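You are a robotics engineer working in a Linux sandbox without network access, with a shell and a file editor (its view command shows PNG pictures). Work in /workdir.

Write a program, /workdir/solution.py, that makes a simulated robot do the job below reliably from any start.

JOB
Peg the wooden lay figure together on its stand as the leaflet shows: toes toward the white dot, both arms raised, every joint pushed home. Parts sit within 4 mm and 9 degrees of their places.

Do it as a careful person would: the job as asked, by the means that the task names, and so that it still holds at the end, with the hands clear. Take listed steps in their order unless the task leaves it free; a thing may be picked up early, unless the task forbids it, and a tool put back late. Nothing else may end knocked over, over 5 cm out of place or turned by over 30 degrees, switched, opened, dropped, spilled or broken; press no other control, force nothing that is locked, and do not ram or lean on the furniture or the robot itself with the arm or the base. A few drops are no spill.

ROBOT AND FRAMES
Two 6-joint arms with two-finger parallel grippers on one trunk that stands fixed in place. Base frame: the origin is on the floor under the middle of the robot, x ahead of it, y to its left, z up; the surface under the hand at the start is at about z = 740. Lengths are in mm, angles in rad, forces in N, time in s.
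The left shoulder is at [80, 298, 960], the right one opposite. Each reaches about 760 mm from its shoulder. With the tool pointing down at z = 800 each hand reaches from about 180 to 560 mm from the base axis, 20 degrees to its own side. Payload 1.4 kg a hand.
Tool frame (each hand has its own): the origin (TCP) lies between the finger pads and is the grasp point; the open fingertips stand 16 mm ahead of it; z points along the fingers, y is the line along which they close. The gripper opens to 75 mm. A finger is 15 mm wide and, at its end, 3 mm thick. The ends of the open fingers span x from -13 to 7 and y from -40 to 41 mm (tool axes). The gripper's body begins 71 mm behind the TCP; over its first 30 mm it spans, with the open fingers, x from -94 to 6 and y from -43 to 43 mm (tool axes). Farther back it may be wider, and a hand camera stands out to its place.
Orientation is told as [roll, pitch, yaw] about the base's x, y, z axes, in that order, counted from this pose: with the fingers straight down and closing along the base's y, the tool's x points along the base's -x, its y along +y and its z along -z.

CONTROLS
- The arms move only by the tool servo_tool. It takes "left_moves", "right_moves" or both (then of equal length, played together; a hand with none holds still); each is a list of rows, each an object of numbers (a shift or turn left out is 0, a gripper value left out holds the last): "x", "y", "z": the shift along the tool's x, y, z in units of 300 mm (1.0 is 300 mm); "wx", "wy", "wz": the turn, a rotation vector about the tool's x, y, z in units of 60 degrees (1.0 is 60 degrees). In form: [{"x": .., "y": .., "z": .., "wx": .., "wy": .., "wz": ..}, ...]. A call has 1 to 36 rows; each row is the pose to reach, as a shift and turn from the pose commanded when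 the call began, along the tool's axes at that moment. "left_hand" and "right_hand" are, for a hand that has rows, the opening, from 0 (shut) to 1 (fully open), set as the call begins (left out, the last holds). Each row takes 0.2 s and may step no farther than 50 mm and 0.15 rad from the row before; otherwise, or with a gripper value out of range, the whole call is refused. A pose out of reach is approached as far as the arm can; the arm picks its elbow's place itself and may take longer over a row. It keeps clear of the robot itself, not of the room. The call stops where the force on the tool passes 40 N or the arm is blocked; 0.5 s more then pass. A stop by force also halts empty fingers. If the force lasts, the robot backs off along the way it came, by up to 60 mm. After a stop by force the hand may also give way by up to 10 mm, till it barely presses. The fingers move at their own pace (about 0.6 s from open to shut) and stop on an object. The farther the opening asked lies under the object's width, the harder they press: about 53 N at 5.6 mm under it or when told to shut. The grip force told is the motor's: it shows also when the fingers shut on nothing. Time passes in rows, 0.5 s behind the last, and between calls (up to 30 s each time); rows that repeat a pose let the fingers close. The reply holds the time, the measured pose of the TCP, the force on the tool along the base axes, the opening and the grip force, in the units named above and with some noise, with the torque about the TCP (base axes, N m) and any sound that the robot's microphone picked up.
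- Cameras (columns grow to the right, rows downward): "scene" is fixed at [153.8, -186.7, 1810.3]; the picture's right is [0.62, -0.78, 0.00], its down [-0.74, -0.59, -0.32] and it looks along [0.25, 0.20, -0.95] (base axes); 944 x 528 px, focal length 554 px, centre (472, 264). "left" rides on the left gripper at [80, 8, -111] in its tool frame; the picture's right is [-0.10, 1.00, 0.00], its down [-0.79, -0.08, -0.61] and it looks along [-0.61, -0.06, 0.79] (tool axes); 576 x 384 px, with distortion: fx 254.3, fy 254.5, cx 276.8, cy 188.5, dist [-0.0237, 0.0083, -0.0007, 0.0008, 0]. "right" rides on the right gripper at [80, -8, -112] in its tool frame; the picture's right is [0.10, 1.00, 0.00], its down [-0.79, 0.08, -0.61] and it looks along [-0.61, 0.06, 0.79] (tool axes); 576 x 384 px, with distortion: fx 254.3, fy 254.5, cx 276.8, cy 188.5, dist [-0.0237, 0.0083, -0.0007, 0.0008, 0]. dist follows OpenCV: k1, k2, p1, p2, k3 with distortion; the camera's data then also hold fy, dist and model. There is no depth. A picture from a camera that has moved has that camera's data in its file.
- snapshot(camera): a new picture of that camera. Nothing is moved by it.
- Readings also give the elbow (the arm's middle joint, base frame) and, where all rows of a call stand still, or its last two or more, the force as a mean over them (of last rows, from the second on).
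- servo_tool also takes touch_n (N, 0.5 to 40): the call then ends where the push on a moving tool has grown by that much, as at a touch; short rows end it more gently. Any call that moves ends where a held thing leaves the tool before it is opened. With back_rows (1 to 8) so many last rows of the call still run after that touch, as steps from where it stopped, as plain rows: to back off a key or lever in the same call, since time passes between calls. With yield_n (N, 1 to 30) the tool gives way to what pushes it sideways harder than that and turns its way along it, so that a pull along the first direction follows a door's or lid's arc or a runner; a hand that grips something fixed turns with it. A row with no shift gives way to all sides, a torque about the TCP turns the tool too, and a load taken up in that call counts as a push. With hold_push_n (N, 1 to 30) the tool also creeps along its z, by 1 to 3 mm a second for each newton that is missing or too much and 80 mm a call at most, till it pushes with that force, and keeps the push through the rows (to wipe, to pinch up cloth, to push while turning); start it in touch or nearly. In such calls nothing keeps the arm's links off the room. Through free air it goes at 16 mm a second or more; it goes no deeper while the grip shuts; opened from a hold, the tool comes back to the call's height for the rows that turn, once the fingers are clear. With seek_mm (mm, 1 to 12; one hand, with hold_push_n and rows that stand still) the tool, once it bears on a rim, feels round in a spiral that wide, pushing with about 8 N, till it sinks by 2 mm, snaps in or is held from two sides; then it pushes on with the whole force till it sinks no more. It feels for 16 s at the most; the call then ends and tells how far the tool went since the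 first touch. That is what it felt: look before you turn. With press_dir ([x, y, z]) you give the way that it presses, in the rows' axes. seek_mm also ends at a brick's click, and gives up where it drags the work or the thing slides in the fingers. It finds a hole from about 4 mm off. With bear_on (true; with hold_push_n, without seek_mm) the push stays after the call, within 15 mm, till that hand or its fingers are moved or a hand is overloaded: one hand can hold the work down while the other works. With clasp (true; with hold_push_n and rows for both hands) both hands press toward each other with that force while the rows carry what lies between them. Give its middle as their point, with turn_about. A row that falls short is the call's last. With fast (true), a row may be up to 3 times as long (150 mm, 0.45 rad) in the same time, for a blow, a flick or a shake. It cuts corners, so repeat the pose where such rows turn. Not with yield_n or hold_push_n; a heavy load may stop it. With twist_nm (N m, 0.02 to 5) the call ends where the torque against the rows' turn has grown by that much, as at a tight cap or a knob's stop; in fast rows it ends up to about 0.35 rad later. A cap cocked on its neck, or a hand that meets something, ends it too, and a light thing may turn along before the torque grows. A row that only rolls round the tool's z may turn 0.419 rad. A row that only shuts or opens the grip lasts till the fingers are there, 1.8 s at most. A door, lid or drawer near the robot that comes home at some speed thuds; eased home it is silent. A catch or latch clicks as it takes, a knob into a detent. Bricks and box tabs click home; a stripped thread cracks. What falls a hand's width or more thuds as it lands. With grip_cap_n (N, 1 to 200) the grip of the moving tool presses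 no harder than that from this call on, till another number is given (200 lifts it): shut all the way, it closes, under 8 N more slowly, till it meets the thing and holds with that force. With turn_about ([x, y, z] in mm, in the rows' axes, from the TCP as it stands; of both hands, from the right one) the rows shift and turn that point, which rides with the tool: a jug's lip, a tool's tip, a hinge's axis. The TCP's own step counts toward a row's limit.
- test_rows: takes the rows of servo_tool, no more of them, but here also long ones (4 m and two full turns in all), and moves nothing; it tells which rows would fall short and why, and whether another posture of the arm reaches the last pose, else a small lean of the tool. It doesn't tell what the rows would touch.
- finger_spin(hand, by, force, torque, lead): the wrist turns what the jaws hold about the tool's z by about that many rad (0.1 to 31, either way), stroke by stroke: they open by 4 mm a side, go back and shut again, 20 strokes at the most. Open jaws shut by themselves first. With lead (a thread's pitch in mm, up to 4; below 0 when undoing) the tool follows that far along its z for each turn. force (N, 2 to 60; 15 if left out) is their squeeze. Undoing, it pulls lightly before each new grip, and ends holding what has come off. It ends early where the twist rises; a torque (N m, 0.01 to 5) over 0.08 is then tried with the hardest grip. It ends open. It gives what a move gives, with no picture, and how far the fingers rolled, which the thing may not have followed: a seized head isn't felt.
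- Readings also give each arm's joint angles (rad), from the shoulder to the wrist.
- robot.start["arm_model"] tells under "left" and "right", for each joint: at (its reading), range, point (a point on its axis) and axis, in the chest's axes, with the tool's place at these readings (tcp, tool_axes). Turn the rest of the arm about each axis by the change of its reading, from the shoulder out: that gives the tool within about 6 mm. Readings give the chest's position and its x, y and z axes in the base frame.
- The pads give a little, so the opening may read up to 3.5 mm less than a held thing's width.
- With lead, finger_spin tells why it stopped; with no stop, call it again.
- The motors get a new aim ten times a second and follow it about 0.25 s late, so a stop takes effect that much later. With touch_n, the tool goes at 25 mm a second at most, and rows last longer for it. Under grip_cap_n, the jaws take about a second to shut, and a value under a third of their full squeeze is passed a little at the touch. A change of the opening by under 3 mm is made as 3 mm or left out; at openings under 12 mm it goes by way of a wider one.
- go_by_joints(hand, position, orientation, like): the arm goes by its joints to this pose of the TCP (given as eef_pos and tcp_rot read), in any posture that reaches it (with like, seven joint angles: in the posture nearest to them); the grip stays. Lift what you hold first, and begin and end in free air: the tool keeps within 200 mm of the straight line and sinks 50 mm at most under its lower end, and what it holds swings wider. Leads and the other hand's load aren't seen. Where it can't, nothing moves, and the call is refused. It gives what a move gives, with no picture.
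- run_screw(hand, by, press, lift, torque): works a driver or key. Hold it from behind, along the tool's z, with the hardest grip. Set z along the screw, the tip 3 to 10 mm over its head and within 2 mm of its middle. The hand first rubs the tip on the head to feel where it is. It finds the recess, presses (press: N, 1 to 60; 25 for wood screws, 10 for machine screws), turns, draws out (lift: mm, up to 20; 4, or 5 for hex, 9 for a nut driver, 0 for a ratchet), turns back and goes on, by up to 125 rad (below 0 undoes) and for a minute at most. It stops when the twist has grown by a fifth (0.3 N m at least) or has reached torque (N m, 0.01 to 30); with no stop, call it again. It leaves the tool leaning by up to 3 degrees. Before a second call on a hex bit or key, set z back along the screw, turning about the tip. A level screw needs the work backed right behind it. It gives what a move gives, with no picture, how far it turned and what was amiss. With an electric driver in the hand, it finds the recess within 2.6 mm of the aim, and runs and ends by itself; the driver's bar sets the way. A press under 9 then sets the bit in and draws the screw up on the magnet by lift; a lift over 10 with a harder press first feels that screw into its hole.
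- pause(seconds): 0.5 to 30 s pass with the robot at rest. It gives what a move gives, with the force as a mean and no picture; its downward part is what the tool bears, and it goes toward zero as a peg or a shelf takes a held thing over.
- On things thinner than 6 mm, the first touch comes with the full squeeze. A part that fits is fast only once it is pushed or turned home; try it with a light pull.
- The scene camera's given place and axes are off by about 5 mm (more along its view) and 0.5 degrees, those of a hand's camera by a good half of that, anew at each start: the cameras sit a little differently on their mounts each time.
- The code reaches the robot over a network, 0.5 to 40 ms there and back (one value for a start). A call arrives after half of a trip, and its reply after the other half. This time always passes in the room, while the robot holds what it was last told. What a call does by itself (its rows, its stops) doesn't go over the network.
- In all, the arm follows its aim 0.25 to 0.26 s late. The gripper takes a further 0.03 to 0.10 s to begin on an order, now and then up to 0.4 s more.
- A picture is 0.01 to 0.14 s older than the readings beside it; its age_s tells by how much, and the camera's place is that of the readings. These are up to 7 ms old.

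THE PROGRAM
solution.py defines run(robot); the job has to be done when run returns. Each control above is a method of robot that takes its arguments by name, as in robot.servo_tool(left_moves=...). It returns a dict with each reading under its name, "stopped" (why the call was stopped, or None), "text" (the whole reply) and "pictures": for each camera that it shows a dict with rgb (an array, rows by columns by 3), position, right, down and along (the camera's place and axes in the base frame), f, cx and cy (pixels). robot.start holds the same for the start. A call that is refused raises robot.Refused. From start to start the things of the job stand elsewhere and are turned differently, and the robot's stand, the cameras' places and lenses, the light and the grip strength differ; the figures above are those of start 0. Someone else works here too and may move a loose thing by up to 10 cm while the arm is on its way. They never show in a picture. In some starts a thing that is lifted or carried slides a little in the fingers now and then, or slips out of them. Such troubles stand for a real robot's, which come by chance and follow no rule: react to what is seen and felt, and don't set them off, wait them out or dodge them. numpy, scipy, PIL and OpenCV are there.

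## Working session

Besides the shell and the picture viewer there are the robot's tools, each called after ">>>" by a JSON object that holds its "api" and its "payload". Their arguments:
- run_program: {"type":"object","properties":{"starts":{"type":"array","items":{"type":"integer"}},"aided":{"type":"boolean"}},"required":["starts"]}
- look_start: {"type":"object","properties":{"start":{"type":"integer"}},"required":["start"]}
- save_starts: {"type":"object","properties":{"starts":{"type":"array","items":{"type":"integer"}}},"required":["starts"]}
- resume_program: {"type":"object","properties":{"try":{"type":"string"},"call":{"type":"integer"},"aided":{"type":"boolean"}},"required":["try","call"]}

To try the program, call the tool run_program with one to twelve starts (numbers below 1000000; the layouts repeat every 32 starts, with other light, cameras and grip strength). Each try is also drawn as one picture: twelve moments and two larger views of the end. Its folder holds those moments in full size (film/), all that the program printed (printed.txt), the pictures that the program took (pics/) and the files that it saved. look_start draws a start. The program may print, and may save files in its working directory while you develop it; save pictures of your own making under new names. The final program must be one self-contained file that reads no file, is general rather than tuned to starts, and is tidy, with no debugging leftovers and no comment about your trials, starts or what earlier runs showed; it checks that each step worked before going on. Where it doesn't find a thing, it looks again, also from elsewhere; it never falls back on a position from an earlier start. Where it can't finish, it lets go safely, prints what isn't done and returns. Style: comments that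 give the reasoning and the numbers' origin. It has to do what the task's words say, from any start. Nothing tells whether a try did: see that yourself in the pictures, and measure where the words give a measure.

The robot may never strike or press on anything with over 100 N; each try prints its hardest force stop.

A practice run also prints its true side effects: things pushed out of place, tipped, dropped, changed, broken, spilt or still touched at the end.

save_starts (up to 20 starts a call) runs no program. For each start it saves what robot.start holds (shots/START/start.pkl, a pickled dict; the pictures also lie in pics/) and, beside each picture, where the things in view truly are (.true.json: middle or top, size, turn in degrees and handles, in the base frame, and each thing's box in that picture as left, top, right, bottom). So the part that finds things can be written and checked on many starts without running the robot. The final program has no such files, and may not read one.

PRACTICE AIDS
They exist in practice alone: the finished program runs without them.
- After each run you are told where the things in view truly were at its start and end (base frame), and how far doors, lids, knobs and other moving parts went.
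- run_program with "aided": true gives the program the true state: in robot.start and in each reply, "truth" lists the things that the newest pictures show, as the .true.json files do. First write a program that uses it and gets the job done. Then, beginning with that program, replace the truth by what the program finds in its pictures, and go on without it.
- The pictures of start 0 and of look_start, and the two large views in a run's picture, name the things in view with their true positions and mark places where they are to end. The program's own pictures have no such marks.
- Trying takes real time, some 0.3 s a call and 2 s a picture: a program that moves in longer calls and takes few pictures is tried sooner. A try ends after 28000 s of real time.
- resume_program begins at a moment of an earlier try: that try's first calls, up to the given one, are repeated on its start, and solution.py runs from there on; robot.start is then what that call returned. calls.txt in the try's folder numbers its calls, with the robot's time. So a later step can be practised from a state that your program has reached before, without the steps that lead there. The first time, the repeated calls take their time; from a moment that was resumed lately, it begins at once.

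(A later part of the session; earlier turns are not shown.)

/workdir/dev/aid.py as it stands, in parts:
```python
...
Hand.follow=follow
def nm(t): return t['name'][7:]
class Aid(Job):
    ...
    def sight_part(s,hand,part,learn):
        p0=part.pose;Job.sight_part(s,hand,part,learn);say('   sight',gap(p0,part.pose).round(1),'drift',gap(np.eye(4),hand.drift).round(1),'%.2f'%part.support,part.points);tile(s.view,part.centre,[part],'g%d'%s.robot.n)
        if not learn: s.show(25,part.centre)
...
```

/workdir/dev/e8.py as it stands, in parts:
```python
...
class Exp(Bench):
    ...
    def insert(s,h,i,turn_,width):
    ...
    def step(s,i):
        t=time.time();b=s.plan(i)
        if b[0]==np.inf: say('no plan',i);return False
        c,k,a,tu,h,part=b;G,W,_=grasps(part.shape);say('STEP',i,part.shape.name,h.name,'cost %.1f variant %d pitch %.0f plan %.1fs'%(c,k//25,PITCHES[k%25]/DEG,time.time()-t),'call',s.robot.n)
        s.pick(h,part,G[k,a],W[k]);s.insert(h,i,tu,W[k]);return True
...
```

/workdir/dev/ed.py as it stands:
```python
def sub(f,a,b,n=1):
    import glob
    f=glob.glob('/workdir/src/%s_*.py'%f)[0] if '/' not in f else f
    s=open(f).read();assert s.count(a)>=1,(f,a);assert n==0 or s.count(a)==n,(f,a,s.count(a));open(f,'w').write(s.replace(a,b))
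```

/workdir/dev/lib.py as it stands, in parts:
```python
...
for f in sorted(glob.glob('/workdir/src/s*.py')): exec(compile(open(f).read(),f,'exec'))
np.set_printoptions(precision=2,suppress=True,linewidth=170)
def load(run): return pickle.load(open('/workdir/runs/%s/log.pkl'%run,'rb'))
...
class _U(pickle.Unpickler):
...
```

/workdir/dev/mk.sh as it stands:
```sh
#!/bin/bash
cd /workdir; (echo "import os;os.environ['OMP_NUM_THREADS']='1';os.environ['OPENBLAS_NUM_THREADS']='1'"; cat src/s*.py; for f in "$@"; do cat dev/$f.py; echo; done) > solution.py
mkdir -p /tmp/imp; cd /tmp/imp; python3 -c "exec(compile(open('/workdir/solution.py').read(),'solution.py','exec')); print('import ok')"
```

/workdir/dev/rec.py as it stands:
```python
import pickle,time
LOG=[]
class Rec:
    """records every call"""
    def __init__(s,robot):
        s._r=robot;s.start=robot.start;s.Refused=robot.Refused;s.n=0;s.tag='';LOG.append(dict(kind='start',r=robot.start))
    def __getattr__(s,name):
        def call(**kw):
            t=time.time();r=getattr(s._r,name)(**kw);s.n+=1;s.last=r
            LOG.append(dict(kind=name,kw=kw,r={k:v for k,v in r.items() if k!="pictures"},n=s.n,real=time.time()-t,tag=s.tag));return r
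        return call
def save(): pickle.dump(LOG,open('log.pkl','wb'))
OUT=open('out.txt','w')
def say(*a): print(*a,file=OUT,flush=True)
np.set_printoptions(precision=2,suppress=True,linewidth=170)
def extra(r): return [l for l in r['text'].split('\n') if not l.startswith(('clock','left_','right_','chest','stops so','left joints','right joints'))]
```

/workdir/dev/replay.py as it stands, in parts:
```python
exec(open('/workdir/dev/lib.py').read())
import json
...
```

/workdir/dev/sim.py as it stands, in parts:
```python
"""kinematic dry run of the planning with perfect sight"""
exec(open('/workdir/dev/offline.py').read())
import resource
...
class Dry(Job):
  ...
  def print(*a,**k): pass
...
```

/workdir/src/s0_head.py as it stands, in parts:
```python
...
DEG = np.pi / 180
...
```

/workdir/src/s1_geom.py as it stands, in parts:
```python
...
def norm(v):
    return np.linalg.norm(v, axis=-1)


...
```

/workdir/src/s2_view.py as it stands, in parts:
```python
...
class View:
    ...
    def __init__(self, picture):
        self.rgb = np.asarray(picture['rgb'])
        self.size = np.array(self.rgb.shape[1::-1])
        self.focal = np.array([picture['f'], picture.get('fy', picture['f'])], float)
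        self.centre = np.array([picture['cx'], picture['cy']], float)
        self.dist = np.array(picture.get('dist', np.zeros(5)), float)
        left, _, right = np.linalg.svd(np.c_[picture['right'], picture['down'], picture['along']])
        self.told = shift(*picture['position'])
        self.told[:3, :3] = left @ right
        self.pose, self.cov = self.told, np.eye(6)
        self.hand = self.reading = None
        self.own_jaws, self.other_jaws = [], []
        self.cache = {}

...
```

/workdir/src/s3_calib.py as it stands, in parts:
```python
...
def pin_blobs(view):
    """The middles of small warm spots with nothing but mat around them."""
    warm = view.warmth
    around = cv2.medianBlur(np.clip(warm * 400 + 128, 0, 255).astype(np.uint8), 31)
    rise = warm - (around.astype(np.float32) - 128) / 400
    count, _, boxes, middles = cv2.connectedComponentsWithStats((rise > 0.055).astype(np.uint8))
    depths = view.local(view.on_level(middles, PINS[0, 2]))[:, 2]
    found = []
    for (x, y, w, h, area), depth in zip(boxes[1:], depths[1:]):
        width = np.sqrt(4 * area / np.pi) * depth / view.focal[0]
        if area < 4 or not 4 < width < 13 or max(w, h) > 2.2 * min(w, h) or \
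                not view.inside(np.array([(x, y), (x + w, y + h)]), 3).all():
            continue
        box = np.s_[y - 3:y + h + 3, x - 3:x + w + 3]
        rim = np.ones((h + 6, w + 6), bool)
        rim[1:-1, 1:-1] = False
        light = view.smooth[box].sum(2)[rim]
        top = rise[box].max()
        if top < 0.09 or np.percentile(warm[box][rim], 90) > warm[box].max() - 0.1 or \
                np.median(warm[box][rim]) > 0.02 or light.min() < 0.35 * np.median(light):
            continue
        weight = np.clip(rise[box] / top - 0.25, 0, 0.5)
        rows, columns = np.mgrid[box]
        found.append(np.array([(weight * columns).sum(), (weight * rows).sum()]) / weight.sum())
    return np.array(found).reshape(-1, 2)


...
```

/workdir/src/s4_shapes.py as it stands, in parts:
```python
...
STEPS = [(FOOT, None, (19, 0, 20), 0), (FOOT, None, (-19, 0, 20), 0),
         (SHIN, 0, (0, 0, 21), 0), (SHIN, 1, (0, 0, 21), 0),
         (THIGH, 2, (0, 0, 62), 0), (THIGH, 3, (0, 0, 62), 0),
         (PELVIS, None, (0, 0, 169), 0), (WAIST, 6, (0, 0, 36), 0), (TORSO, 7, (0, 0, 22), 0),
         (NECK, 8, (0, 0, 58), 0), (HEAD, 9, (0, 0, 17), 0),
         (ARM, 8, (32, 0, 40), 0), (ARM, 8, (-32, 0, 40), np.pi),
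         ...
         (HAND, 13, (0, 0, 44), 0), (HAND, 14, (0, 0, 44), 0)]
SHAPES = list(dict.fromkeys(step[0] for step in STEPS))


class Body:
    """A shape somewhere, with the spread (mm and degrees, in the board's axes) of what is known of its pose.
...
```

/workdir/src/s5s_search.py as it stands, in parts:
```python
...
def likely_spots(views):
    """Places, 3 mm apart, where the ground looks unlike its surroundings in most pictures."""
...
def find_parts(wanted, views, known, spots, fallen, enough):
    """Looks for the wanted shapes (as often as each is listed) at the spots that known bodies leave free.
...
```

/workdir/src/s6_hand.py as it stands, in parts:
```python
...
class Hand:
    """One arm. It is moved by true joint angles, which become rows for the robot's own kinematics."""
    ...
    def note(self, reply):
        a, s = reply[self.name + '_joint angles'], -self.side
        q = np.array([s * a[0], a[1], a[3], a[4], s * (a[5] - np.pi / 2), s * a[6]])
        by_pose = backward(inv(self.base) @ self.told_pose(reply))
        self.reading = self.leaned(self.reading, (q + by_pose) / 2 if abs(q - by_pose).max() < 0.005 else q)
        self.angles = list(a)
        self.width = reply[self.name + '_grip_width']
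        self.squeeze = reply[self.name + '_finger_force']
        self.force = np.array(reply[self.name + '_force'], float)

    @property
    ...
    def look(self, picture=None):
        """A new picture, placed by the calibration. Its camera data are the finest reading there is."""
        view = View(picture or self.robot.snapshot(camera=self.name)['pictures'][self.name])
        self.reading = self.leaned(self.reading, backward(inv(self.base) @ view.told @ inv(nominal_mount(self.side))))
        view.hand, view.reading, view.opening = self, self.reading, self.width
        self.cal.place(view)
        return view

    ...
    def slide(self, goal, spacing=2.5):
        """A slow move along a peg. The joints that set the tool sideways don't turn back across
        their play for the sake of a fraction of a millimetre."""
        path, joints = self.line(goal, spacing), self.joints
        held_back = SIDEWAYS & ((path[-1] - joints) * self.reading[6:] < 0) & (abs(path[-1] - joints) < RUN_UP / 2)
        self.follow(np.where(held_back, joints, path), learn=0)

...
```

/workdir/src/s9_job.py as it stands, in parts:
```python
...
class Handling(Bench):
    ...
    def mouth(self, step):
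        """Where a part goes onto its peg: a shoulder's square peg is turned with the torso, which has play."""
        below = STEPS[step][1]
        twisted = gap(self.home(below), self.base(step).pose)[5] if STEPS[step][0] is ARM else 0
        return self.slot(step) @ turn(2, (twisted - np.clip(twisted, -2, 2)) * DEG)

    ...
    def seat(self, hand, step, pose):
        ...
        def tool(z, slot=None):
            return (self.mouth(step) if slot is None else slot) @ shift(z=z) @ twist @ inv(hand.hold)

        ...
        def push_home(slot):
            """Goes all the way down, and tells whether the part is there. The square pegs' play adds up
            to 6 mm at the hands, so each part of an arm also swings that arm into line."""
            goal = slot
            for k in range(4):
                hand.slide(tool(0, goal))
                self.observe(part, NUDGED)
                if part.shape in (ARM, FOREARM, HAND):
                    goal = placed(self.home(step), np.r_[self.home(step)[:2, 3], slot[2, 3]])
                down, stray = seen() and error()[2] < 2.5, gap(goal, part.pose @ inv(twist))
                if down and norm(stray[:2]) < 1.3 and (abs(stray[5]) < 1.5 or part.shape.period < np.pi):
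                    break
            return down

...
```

```bash
cd /workdir; cat > /tmp/e3.py <<'EOF'
import sys;sys.path.insert(0,'/workdir/dev')
from ed import sub
sub('s4','SHAPES = list(dict.fromkeys(step[0] for step in STEPS))\n','')
sub('s6',"        self.force = np.array(reply[self.name + '_force'], float)\n",'')
sub('s6',"view.hand, view.reading, view.opening = self, self.reading, self.width","view.hand, view.reading = self, self.reading")
sub('s3',"count, _, boxes, middles = cv2.connectedComponentsWithStats((rise > 0.055).astype(np.uint8))","boxes, middles = cv2.connectedComponentsWithStats((rise > 0.055).astype(np.uint8))[2:]")
sub('s2',"self.hand = self.reading = None","self.hand = self.reading = self.evidence = None")
sub('s9',"""            for k in range(4):
                hand.slide(tool(0, goal))""","""            for _ in range(4):
                hand.slide(tool(0, goal))""")
sub('/workdir/dev/rec.py','LOG=[]\n','LOG=[]\nSHAPES=list(dict.fromkeys(step[0] for step in STEPS))\n')
sub('/workdir/dev/lib.py','np.set_printoptions(','SHAPES=list(dict.fromkeys(step[0] for step in STEPS))\nnp.set_printoptions(')
sub('/workdir/dev/aid.py','def nm(t)','''_note=Hand.note
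def note(s,r): _note(s,r);s.force=np.array(r[s.name+'_force'],float)
Hand.note=note
def nm(t)''')
sub('/workdir/dev/aid.py',"'%.2f'%part.support,part.points);tile","'%.2f'%part.support,part.points,'peg %.2f'%part.peg);tile")
EOF
python3 /tmp/e3.py; grep -n "SHAPES\|\.opening" dev/*.py | cut -c1-120; cat > dev/t22.py <<'EOF'
from lib import *
from lib import _U
for f in sorted(glob.glob('/tmp/g/032_start*/t*.pkl')):
    D=_U(open(f,'rb')).load()
    vs=D['views']
    for v in vs: v.cache={}
    known=D['figure']+D['loose']
    spots=likely_spots(vs);spots=spots[norm(spots[:,:2])>86]
    up,rest=find_parts(D['missing'],vs,known,spots,False,.72)
    print(f[-16:],len(vs),len(D['missing']),len(up),'pegs',' '.join('%.2f'%b.peg for b in sorted(up,key=lambda b:b.peg)[:5]),end=' | ')
    if len(D['missing'])<3 and not up:
        r=find_parts(D['missing'],vs,known,spots,True,1)[1]
        print([(b.shape.name,round(b.tilt/DEG),'%.2f %.2f'%(b.support,b.peg)) for b in r[:2]],end='')
    print()
EOF
cd dev; timeout 550 python3 t22.py
```

```text
dev/aid.py:28:        G=leg.grasp;say('PICK',part.shape.name,leg.hand.name,part.centre.round(),'pitch',deg(np.arctan2(-G
dev/cover.py:8:    rng=np.random.default_rng(i);sh=SHAPES[i%11];n=int(rng.integers(16));s,o=scene(n)
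dev/e6.py:2:BYNAME={s.name:s for s in SHAPES+[STAND]}
dev/e8.py:2:BYNAME={s.name:s for s in SHAPES+[STAND]}
dev/lib.py:4:SHAPES=list(dict.fromkeys(step[0] for step in STEPS))
dev/lib.py:46:        if p[0]=='shape': return {x.name:x for x in SHAPES+[STAND]}[p[1]]
dev/rec.py:3:SHAPES=list(dict.fromkeys(step[0] for step in STEPS))
dev/sim.py:4:CEN={'foot':(0,-14,16.5),'arm':(26.2,0,14.5)};BYNAME={s.name:s for s in SHAPES}
dev/state.py:21:            if p[0]=='shape': return {x.name:x for x in SHAPES+[STAND]}[p[1]]
dev/tiles.py:2:BYNAME={s.name:s for s in SHAPES+[STAND]}
dev/xbase.py:3:    if view.opening>74 and len(c.mount_fits)<5: c.learn_mount(view);c.place(view)
tart34/t0045.pkl 23 17 13 pegs 0.95 0.98 0.98 0.98 1.00 | 
tart34/t0093.pkl 4 1 1 pegs 0.97 | 
tart34/t0104.pkl 4 1 1 pegs 1.00 | 
tart39/t0043.pkl 22 17 17 pegs 0.85 0.88 0.91 0.92 0.93 | 
tart39/t0069.pkl 4 1 0 pegs  | [('foot', 96, '0.82 0.75'), ('foot', 101, '0.47 0.75')]
tart39/t0166.pkl 4 1 1 pegs 1.00 | 
tart40/t0043.pkl 22 17 17 pegs 0.83 0.89 0.93 0.95 0.97 | 
tart40/t0410.pkl 4 1 0 pegs  | [('torso', 55, '0.86 0.82'), ('torso', 83, '0.51 0.60')]
tart40/t0563.pkl 4 1 0 pegs  | [('arm', 112, '0.96 0.93'), ('arm', 114, '0.93 0.82')]
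tart40/t0619.pkl 4 1 0 pegs  | [('arm', 111, '0.95 0.90'), ('arm', 2, '0.81 0.24')]
tart40/t0632.pkl 4 1 0 pegs  | [('arm', 113, '0.93 0.93'), ('arm', 3, '0.80 0.22')]
tart40/t0728.pkl 4 1 0 pegs  | [('arm', 111, '0.95 0.85'), ('arm', 113, '0.95 0.85')]
tart40/t0749.pkl 4 1 0 pegs  | [('arm', 112, '0.95 0.86'), ('arm', 1, '0.69 0.31')]
tart40/t0768.pkl 4 1 0 pegs  | [('arm', 113, '0.94 0.88'), ('arm', 3, '0.78 0.26')]
tart40/t0833.pkl 4 1 0 pegs  | [('arm', 113, '0.94 0.83'), ('arm', 113, '0.48 1.00')]
tart40/t0853.pkl 4 1 0 pegs  | [('arm', 113, '0.95 0.84'), ('arm', 114, '0.49 1.00')]
tart45/t0045.pkl 23 17 16 pegs 0.93 0.95 0.96 0.96 0.97 | 
tart45/t0077.pkl 4 1 1 pegs 0.97 | 
tart47/t0045.pkl 23 17 15 pegs 0.76 0.89 0.93 0.96 0.98 | 
```

```bash
cd /workdir
cat dev/cfg.py; dev/mk.sh rec state tiles aid cfg
```

```text
import ok
```

>>> {"api": "run_program", "payload": {"starts": [16,17,18,19,20,21]}}

```text
start 16: the program ran to its end; ended at 1268 s after 889 calls; force stops 0; side effects: none; picture: runs/033_start16/film.png
truly, at the start (base frame, mm): figure foot middle [387.0, 247.0, 767.0], turned 146.0 degrees; figure foot middle [371.0, -25.0, 767.0], turned -168.0 degrees; figure shin middle [515.0, 103.0, 788.0], turned 95.0 degrees; figure shin middle [420.0, -133.0, 788.0], turned -179.0 degrees; figure thigh middle [318.0, 145.0, 790.0], turned 133.0 degrees; figure thigh middle [410.0, -211.0, 790.0], turned 163.0 degrees; figure pelvis middle [290.0, -29.0, 775.0], turned -58.0 degrees; figure waist ball middle [364.0, -320.0, 768.0], turned -120.0 degrees; figure torso middle [648.0, 285.0, 775.0], turned 119.0 degrees; figure neck middle [595.0, 126.0, 765.0], turned -23.0 degrees; figure head middle [502.0, -244.0,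 773.0], turned -94.0 degrees; figure arm middle [318.0, 315.0, 766.0], turned 160.0 degrees; figure arm middle [459.0, -350.0, 766.0], turned -168.0 degrees; figure forearm middle [387.0, 97.0, 779.0], turned -66.0 degrees; figure forearm middle [571.0, -264.0, 779.0], turned -50.0 degrees; figure hand middle [501.0, 194.0, 769.0], turned 69.0 degrees
truly, at the end (base frame, mm): figure foot middle [494.0, -1.0, 787.0], turned -90.0 degrees; figure foot middle [494.0, -39.0, 787.0], turned -90.0 degrees; figure shin middle [508.0, -1.0, 829.0], turned 25.0 degrees; figure shin middle [508.0, -39.0, 829.0], turned -99.0 degrees; figure thigh middle [508.0, -1.0, 893.0], turned 124.0 degrees; figure thigh middle [508.0, -39.0, 893.0], turned -88.0 degrees; figure pelvis middle [508.0, -20.0, 944.0], turned -88.0 degrees; figure waist ball middle [508.0, -20.0, 973.0], turned 91.0 degrees; figure torso middle [508.0, -20.0, 1013.0], turned 91.0 degrees; figure neck middle [508.0, -20.0, 1050.0], turned 43.0 degrees; figure head middle [507.0, -20.0, 1075.0], turned -13.0 degrees; figure arm middle [508.0, -79.0, 1032.0], turned -90.0 degrees; figure arm middle [507.0, 38.0, 1032.0], turned 91.0 degrees; figure forearm middle [507.0, 66.0, 1062.0], turned -81.0 degrees; figure forearm middle [508.0, -106.0, 1062.0], turned -45.0 degrees; figure hand middle [507.0, 66.0, 1096.0], turned 87.0 degrees
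Setback: the pelvis does not show in its place.
Setback: the right arm does not reach.
Setback: the hand does not show in its place.
Setback: the hand has left the right hand.
The figure is complete.

start 17: the program ran to its end; ended at 1835 s after 1203 calls; force stops 0; side effects: none; picture: runs/033_start17/film.png
truly, at the start (base frame, mm): figure foot middle [327.0, 29.0, 767.0], turned 140.0 degrees; figure foot middle [320.0, -403.0, 767.0], turned 58.0 degrees; figure shin middle [508.0, 101.0, 788.0], turned -46.0 degrees; figure shin middle [378.0, -78.0, 788.0], turned 8.0 degrees; figure thigh middle [412.0, 286.0, 790.0], turned 171.0 degrees; figure thigh middle [396.0, -192.0, 790.0], turned -169.0 degrees; figure pelvis middle [311.0, -29.0, 775.0], turned -5.0 degrees; figure waist ball middle [325.0, -335.0, 768.0], turned 176.0 degrees; figure torso middle [652.0, 114.0, 775.0], turned 61.0 degrees; figure neck middle [573.0, 23.0, 765.0], turned 155.0 degrees; figure head middle [494.0, -217.0, 773.0], turned -27.0 degrees; figure arm middle [508.0, 212.0, 766.0], turned -124.0 degrees; figure arm middle [450.0, -366.0, 766.0], turned 70.0 degrees; figure forearm middle [354.0, 258.0, 779.0], turned 134.0 degrees; figure forearm middle [379.0, -295.0, 779.0], turned 71.0 degrees; figure hand middle [361.0, 140.0, 769.0], turned -106.0 degrees
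truly, at the end (base frame, mm): figure foot middle [494.0, -89.0, 787.0], turned -90.0 degrees; figure foot middle [494.0, -51.0, 787.0], turned -89.0 degrees; figure shin middle [508.0, -51.0, 829.0], turned -160.0 degrees; figure shin middle [508.0, -89.0, 829.0], turned 151.0 degrees; figure thigh middle [508.0, -51.0, 893.0], turned 139.0 degrees; figure thigh middle [508.0, -89.0, 893.0], turned -72.0 degrees; figure pelvis middle [508.0, -70.0, 944.0], turned 91.0 degrees; figure waist ball middle [508.0, -70.0, 973.0], turned 1.0 degrees; figure torso middle [508.0, -70.0, 1013.0], turned -89.0 degrees; figure neck middle [508.0, -71.0, 1050.0], turned 85.0 degrees; figure head middle [772.0, 105.0, 757.0], turned 66.0 degrees; figure arm middle [373.0, -161.0, 766.0], turned -164.0 degrees; figure forearm middle [379.0, -295.0, 779.0], turned 71.0 degrees; figure hand middle [310.0, -129.0, 769.0], turned -51.0 degrees; figure board middle [448.0, -70.0, 749.0], turned -90.0 degrees
Setback: the left arm stopped in row 5 (left hand): the held thing left the tool; the commanded pose is now the measured one.
Setback: the pelvis has left the right hand.
Setback: the right arm does not reach.
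Setback: the right arm does not reach.
Setback: the arm has left the right hand.
Setback: no grasp gets the head to its place.
Setback: no grasp gets the head to its place.
Setback: no grasp gets the head to its place.
Setback: no grasp gets the head to its place.
Setback: no grasp gets the head to its place.
Setback: no grasp gets the head to its place.
Setback: no grasp gets the head to its place.
Setback: no grasp gets the head to its place.
Setback: no grasp gets the head to its place.
Not done, or not seen to be home: head, arm, arm, forearm, forearm, hand, hand.

start 18: the program ran to its end; ended at 1070 s after 832 calls; force stops 0; side effects: none; picture: runs/033_start18/film.png
truly, at the start (base frame, mm): figure foot middle [501.0, 184.0, 767.0], turned 5.0 degrees; figure foot middle [502.0, -113.0, 767.0], turned -17.0 degrees; figure shin middle [628.0, 238.0, 777.0], turned -39.0 degrees; figure shin middle [343.0, -67.0, 788.0], turned 114.0 degrees; figure thigh middle [598.0, 304.0, 790.0], turned 12.0 degrees; figure thigh middle [412.0, 27.0, 790.0], turned 153.0 degrees; figure pelvis middle [302.0, 430.0, 775.0], turned 130.0 degrees; figure waist ball middle [349.0, 93.0, 768.0], turned -111.0 degrees; figure torso middle [349.0, 184.0, 786.0], turned -140.0 degrees; figure neck middle [597.0, 414.0, 765.0], turned -115.0 degrees; figure head middle [524.0, -257.0, 773.0], turned 79.0 degrees; figure arm middle [388.0, 414.0, 766.0], turned -4.0 degrees; figure arm middle [437.0, -268.0, 766.0], turned -56.0 degrees; figure forearm middle [354.0, 288.0, 779.0], turned 46.0 degrees; figure forearm middle [486.0, -29.0, 779.0], turned 34.0 degrees; figure hand middle [406.0, 314.0, 769.0], turned -22.0 degrees
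truly, at the end (base frame, mm): figure foot middle [494.0, 61.0, 787.0], turned -90.0 degrees; figure foot middle [494.0, 99.0, 787.0], turned -90.0 degrees; figure shin middle [508.0, 99.0, 829.0], turned -153.0 degrees; figure shin middle [508.0, 61.0, 829.0], turned 157.0 degrees; figure thigh middle [508.0, 99.0, 893.0], turned -53.0 degrees; figure thigh middle [508.0, 60.0, 893.0], turned -126.0 degrees; figure pelvis middle [508.0, 80.0, 944.0], turned 89.0 degrees; figure waist ball middle [508.0, 80.0, 973.0], turned -90.0 degrees; figure torso middle [508.0, 80.0, 1013.0], turned -90.0 degrees; figure neck middle [508.0, 80.0, 1050.0], turned 160.0 degrees; figure head middle [508.0, 80.0, 1075.0], turned 37.0 degrees; figure arm middle [508.0, 139.0, 1032.0], turned 90.0 degrees; figure arm middle [508.0, 22.0, 1032.0], turned -90.0 degrees; figure forearm middle [508.0, 166.0, 1062.0], turned 6.0 degrees; figure forearm middle [508.0, -6.0, 1062.0], turned 18.0 degrees; figure hand middle [508.0, 166.0, 1096.0], turned -90.0 degrees
The figure is complete.

start 19: the program ran to its end; ended at 1162 s after 839 calls; force stops 0; side effects: none; picture: runs/033_start19/film.png
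truly, at the start (base frame, mm): figure foot middle [404.0, 201.0, 767.0], turned -26.0 degrees; figure foot middle [535.0, -146.0, 767.0], turned -146.0 degrees; figure shin middle [592.0, 276.0, 788.0], turned -177.0 degrees; figure shin middle [492.0, -26.0, 788.0], turned -165.0 degrees; figure thigh middle [478.0, 303.0, 790.0], turned 78.0 degrees; figure thigh middle [398.0, -46.0, 790.0], turned 51.0 degrees; figure pelvis middle [312.0, 115.0, 775.0], turned 44.0 degrees; figure waist ball middle [311.0, 6.0, 768.0], turned -169.0 degrees; figure torso middle [373.0, 299.0, 786.0], turned 57.0 degrees; figure neck middle [656.0, 285.0, 754.0], turned -111.0 degrees; figure head middle [397.0, -269.0, 773.0], turned -53.0 degrees; figure arm middle [509.0, 230.0, 766.0], turned -87.0 degrees; figure arm middle [560.0, -288.0, 766.0], turned -179.0 degrees; figure forearm middle [599.0, 402.0, 779.0], turned 121.0 degrees; figure forearm middle [422.0, -209.0, 779.0], turned -76.0 degrees; figure hand middle [320.0, 221.0, 769.0], turned -22.0 degrees
truly, at the end (base frame, mm): figure foot middle [494.0, 99.0, 787.0], turned -90.0 degrees; figure foot middle [494.0, 61.0, 787.0], turned -90.0 degrees; figure shin middle [508.0, 100.0, 829.0], turned 58.0 degrees; figure shin middle [508.0, 61.0, 829.0], turned -146.0 degrees; figure thigh middle [508.0, 100.0, 893.0], turned 23.0 degrees; figure thigh middle [508.0, 61.0, 893.0], turned 150.0 degrees; figure pelvis middle [508.0, 81.0, 944.0], turned 89.0 degrees; figure waist ball middle [508.0, 81.0, 973.0], turned -91.0 degrees; figure torso middle [508.0, 81.0, 1013.0], turned 89.0 degrees; figure neck middle [508.0, 81.0, 1050.0], turned -119.0 degrees; figure head middle [508.0, 81.0, 1075.0],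 turned -62.0 degrees; figure arm middle [508.0, 139.0, 1032.0], turned 89.0 degrees; figure arm middle [507.0, 22.0, 1032.0], turned -91.0 degrees; figure forearm middle [509.0, 167.0, 1062.0], turned 13.0 degrees; figure forearm middle [507.0, -5.0, 1062.0], turned -83.0 degrees; figure hand middle [507.0, -5.0, 1096.0], turned -91.0 degrees
Setback: the pelvis has left the left hand.
Setback: the pelvis has left the left hand.
The figure is complete.

start 20: the program ran to its end; ended at 1134 s after 819 calls; force stops 0; side effects: none; picture: runs/033_start20/film.png
truly, at the start (base frame, mm): figure foot middle [329.0, 358.0, 767.0], turned 71.0 degrees; figure foot middle [320.0, -184.0, 767.0], turned -146.0 degrees; figure shin middle [595.0, 346.0, 751.0], turned -85.0 degrees; figure shin middle [527.0, -252.0, 788.0], turned 26.0 degrees; figure thigh middle [305.0, 148.0, 790.0], turned -81.0 degrees; figure thigh middle [439.0, -217.0, 790.0], turned -121.0 degrees; figure pelvis middle [218.0, -3.0, 770.0], turned -71.0 degrees; figure waist ball middle [338.0, -268.0, 768.0], turned 161.0 degrees; figure torso middle [416.0, 237.0, 786.0], turned 82.0 degrees; figure neck middle [577.0, 209.0, 754.0], turned 38.0 degrees; figure head middle [493.0, -350.0, 773.0], turned 118.0 degrees; figure arm middle [274.0, 283.0, 766.0], turned -3.0 degrees; figure arm middle [426.0, -145.0, 766.0], turned -55.0 degrees; figure forearm middle [521.0, 82.0, 779.0], turned -37.0 degrees; figure forearm middle [337.0, -358.0, 779.0], turned -130.0 degrees; figure hand middle [363.0, 89.0, 769.0], turned 110.0 degrees
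truly, at the end (base frame, mm): figure foot middle [444.0, -39.0, 787.0], turned -90.0 degrees; figure shin middle [458.0, -1.0, 829.0], turned -134.0 degrees; figure shin middle [458.0, -39.0, 829.0], turned 90.0 degrees; figure thigh middle [458.0, -39.0, 893.0], turned -122.0 degrees; figure thigh middle [458.0, 0.0, 893.0], turned 178.0 degrees; figure pelvis middle [458.0, -20.0, 944.0], turned -89.0 degrees; figure waist ball middle [458.0, -20.0, 973.0], turned 91.0 degrees; figure torso middle [457.0, -19.0, 1013.0], turned 91.0 degrees; figure neck middle [457.0, -19.0, 1050.0], turned -44.0 degrees; figure head middle [457.0, -19.0, 1075.0], turned -180.0 degrees; figure arm middle [457.0, 39.0, 1032.0], turned 91.0 degrees; figure arm middle [458.0, -78.0, 1032.0], turned -89.0 degrees; figure forearm middle [457.0, 67.0, 1062.0], turned 44.0 degrees; figure forearm middle [458.0, -105.0, 1062.0], turned -75.0 degrees; figure hand middle [456.0, 67.0, 1096.0], turned -93.0 degrees; figure hand middle [458.0, -106.0, 1096.0], turned -89.0 degrees
The figure is complete.

start 21: the program ran to its end; ended at 1709 s after 1429 calls; force stops 0; side effects: none; picture: runs/033_start21/film.png
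truly, at the start (base frame, mm): figure foot middle [707.0, 73.0, 756.0], turned 180.0 degrees; figure foot middle [566.0, -319.0, 767.0], turned -46.0 degrees; figure shin middle [641.0, 208.0, 788.0], turned 75.0 degrees; figure shin middle [500.0, -176.0, 788.0], turned -92.0 degrees; figure thigh middle [680.0, 139.0, 779.0], turned 34.0 degrees; figure thigh middle [614.0, -124.0, 790.0], turned -39.0 degrees; figure pelvis middle [338.0, -66.0, 775.0], turned 91.0 degrees; figure waist ball middle [559.0, -137.0, 768.0], turned 31.0 degrees; figure torso middle [381.0, 216.0, 786.0], turned 59.0 degrees; figure neck middle [552.0, 129.0, 765.0], turned -10.0 degrees; figure head middle [587.0, -234.0, 773.0], turned -15.0 degrees; figure arm middle [487.0, 98.0, 766.0], turned 108.0 degrees; figure arm middle [370.0, -254.0, 766.0], turned -94.0 degrees; figure forearm middle [448.0, 339.0, 779.0], turned -70.0 degrees; figure forearm middle [439.0, -115.0, 779.0], turned -131.0 degrees; figure hand middle [514.0, 317.0, 769.0], turned 62.0 degrees
truly, at the end (base frame, mm): figure foot middle [544.0, -1.0, 787.0], turned -89.0 degrees; figure foot middle [544.0, -39.0, 787.0], turned -90.0 degrees; figure shin middle [558.0, -1.0, 829.0], turned 39.0 degrees; figure shin middle [558.0, -39.0, 829.0], turned 56.0 degrees; figure thigh middle [558.0, 0.0, 893.0], turned -32.0 degrees; figure thigh middle [558.0, -39.0, 893.0], turned -12.0 degrees; figure pelvis middle [558.0, -20.0, 944.0], turned 92.0 degrees; figure waist ball middle [559.0, -20.0, 973.0], turned -89.0 degrees; figure torso middle [559.0, -20.0, 1013.0], turned 90.0 degrees; figure neck middle [559.0, -20.0, 1050.0], turned -19.0 degrees; figure head middle [559.0, -20.0, 1075.0], turned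 -16.0 degrees; figure arm middle [558.0, 39.0, 1032.0], turned 90.0 degrees; figure arm middle [559.0, -78.0, 1032.0], turned -90.0 degrees; figure forearm middle [558.0, 66.0, 1062.0], turned -70.0 degrees; figure forearm middle [559.0, -106.0, 1062.0], turned -102.0 degrees; figure hand middle [558.0, 66.0, 1096.0], turned 90.0 degrees
Setback: the fingers closed to 0.0 mm on the foot, not to 6.
Setback: the neck does not find its peg.
Setback: the arm does not find its peg.
The figure is complete.
```

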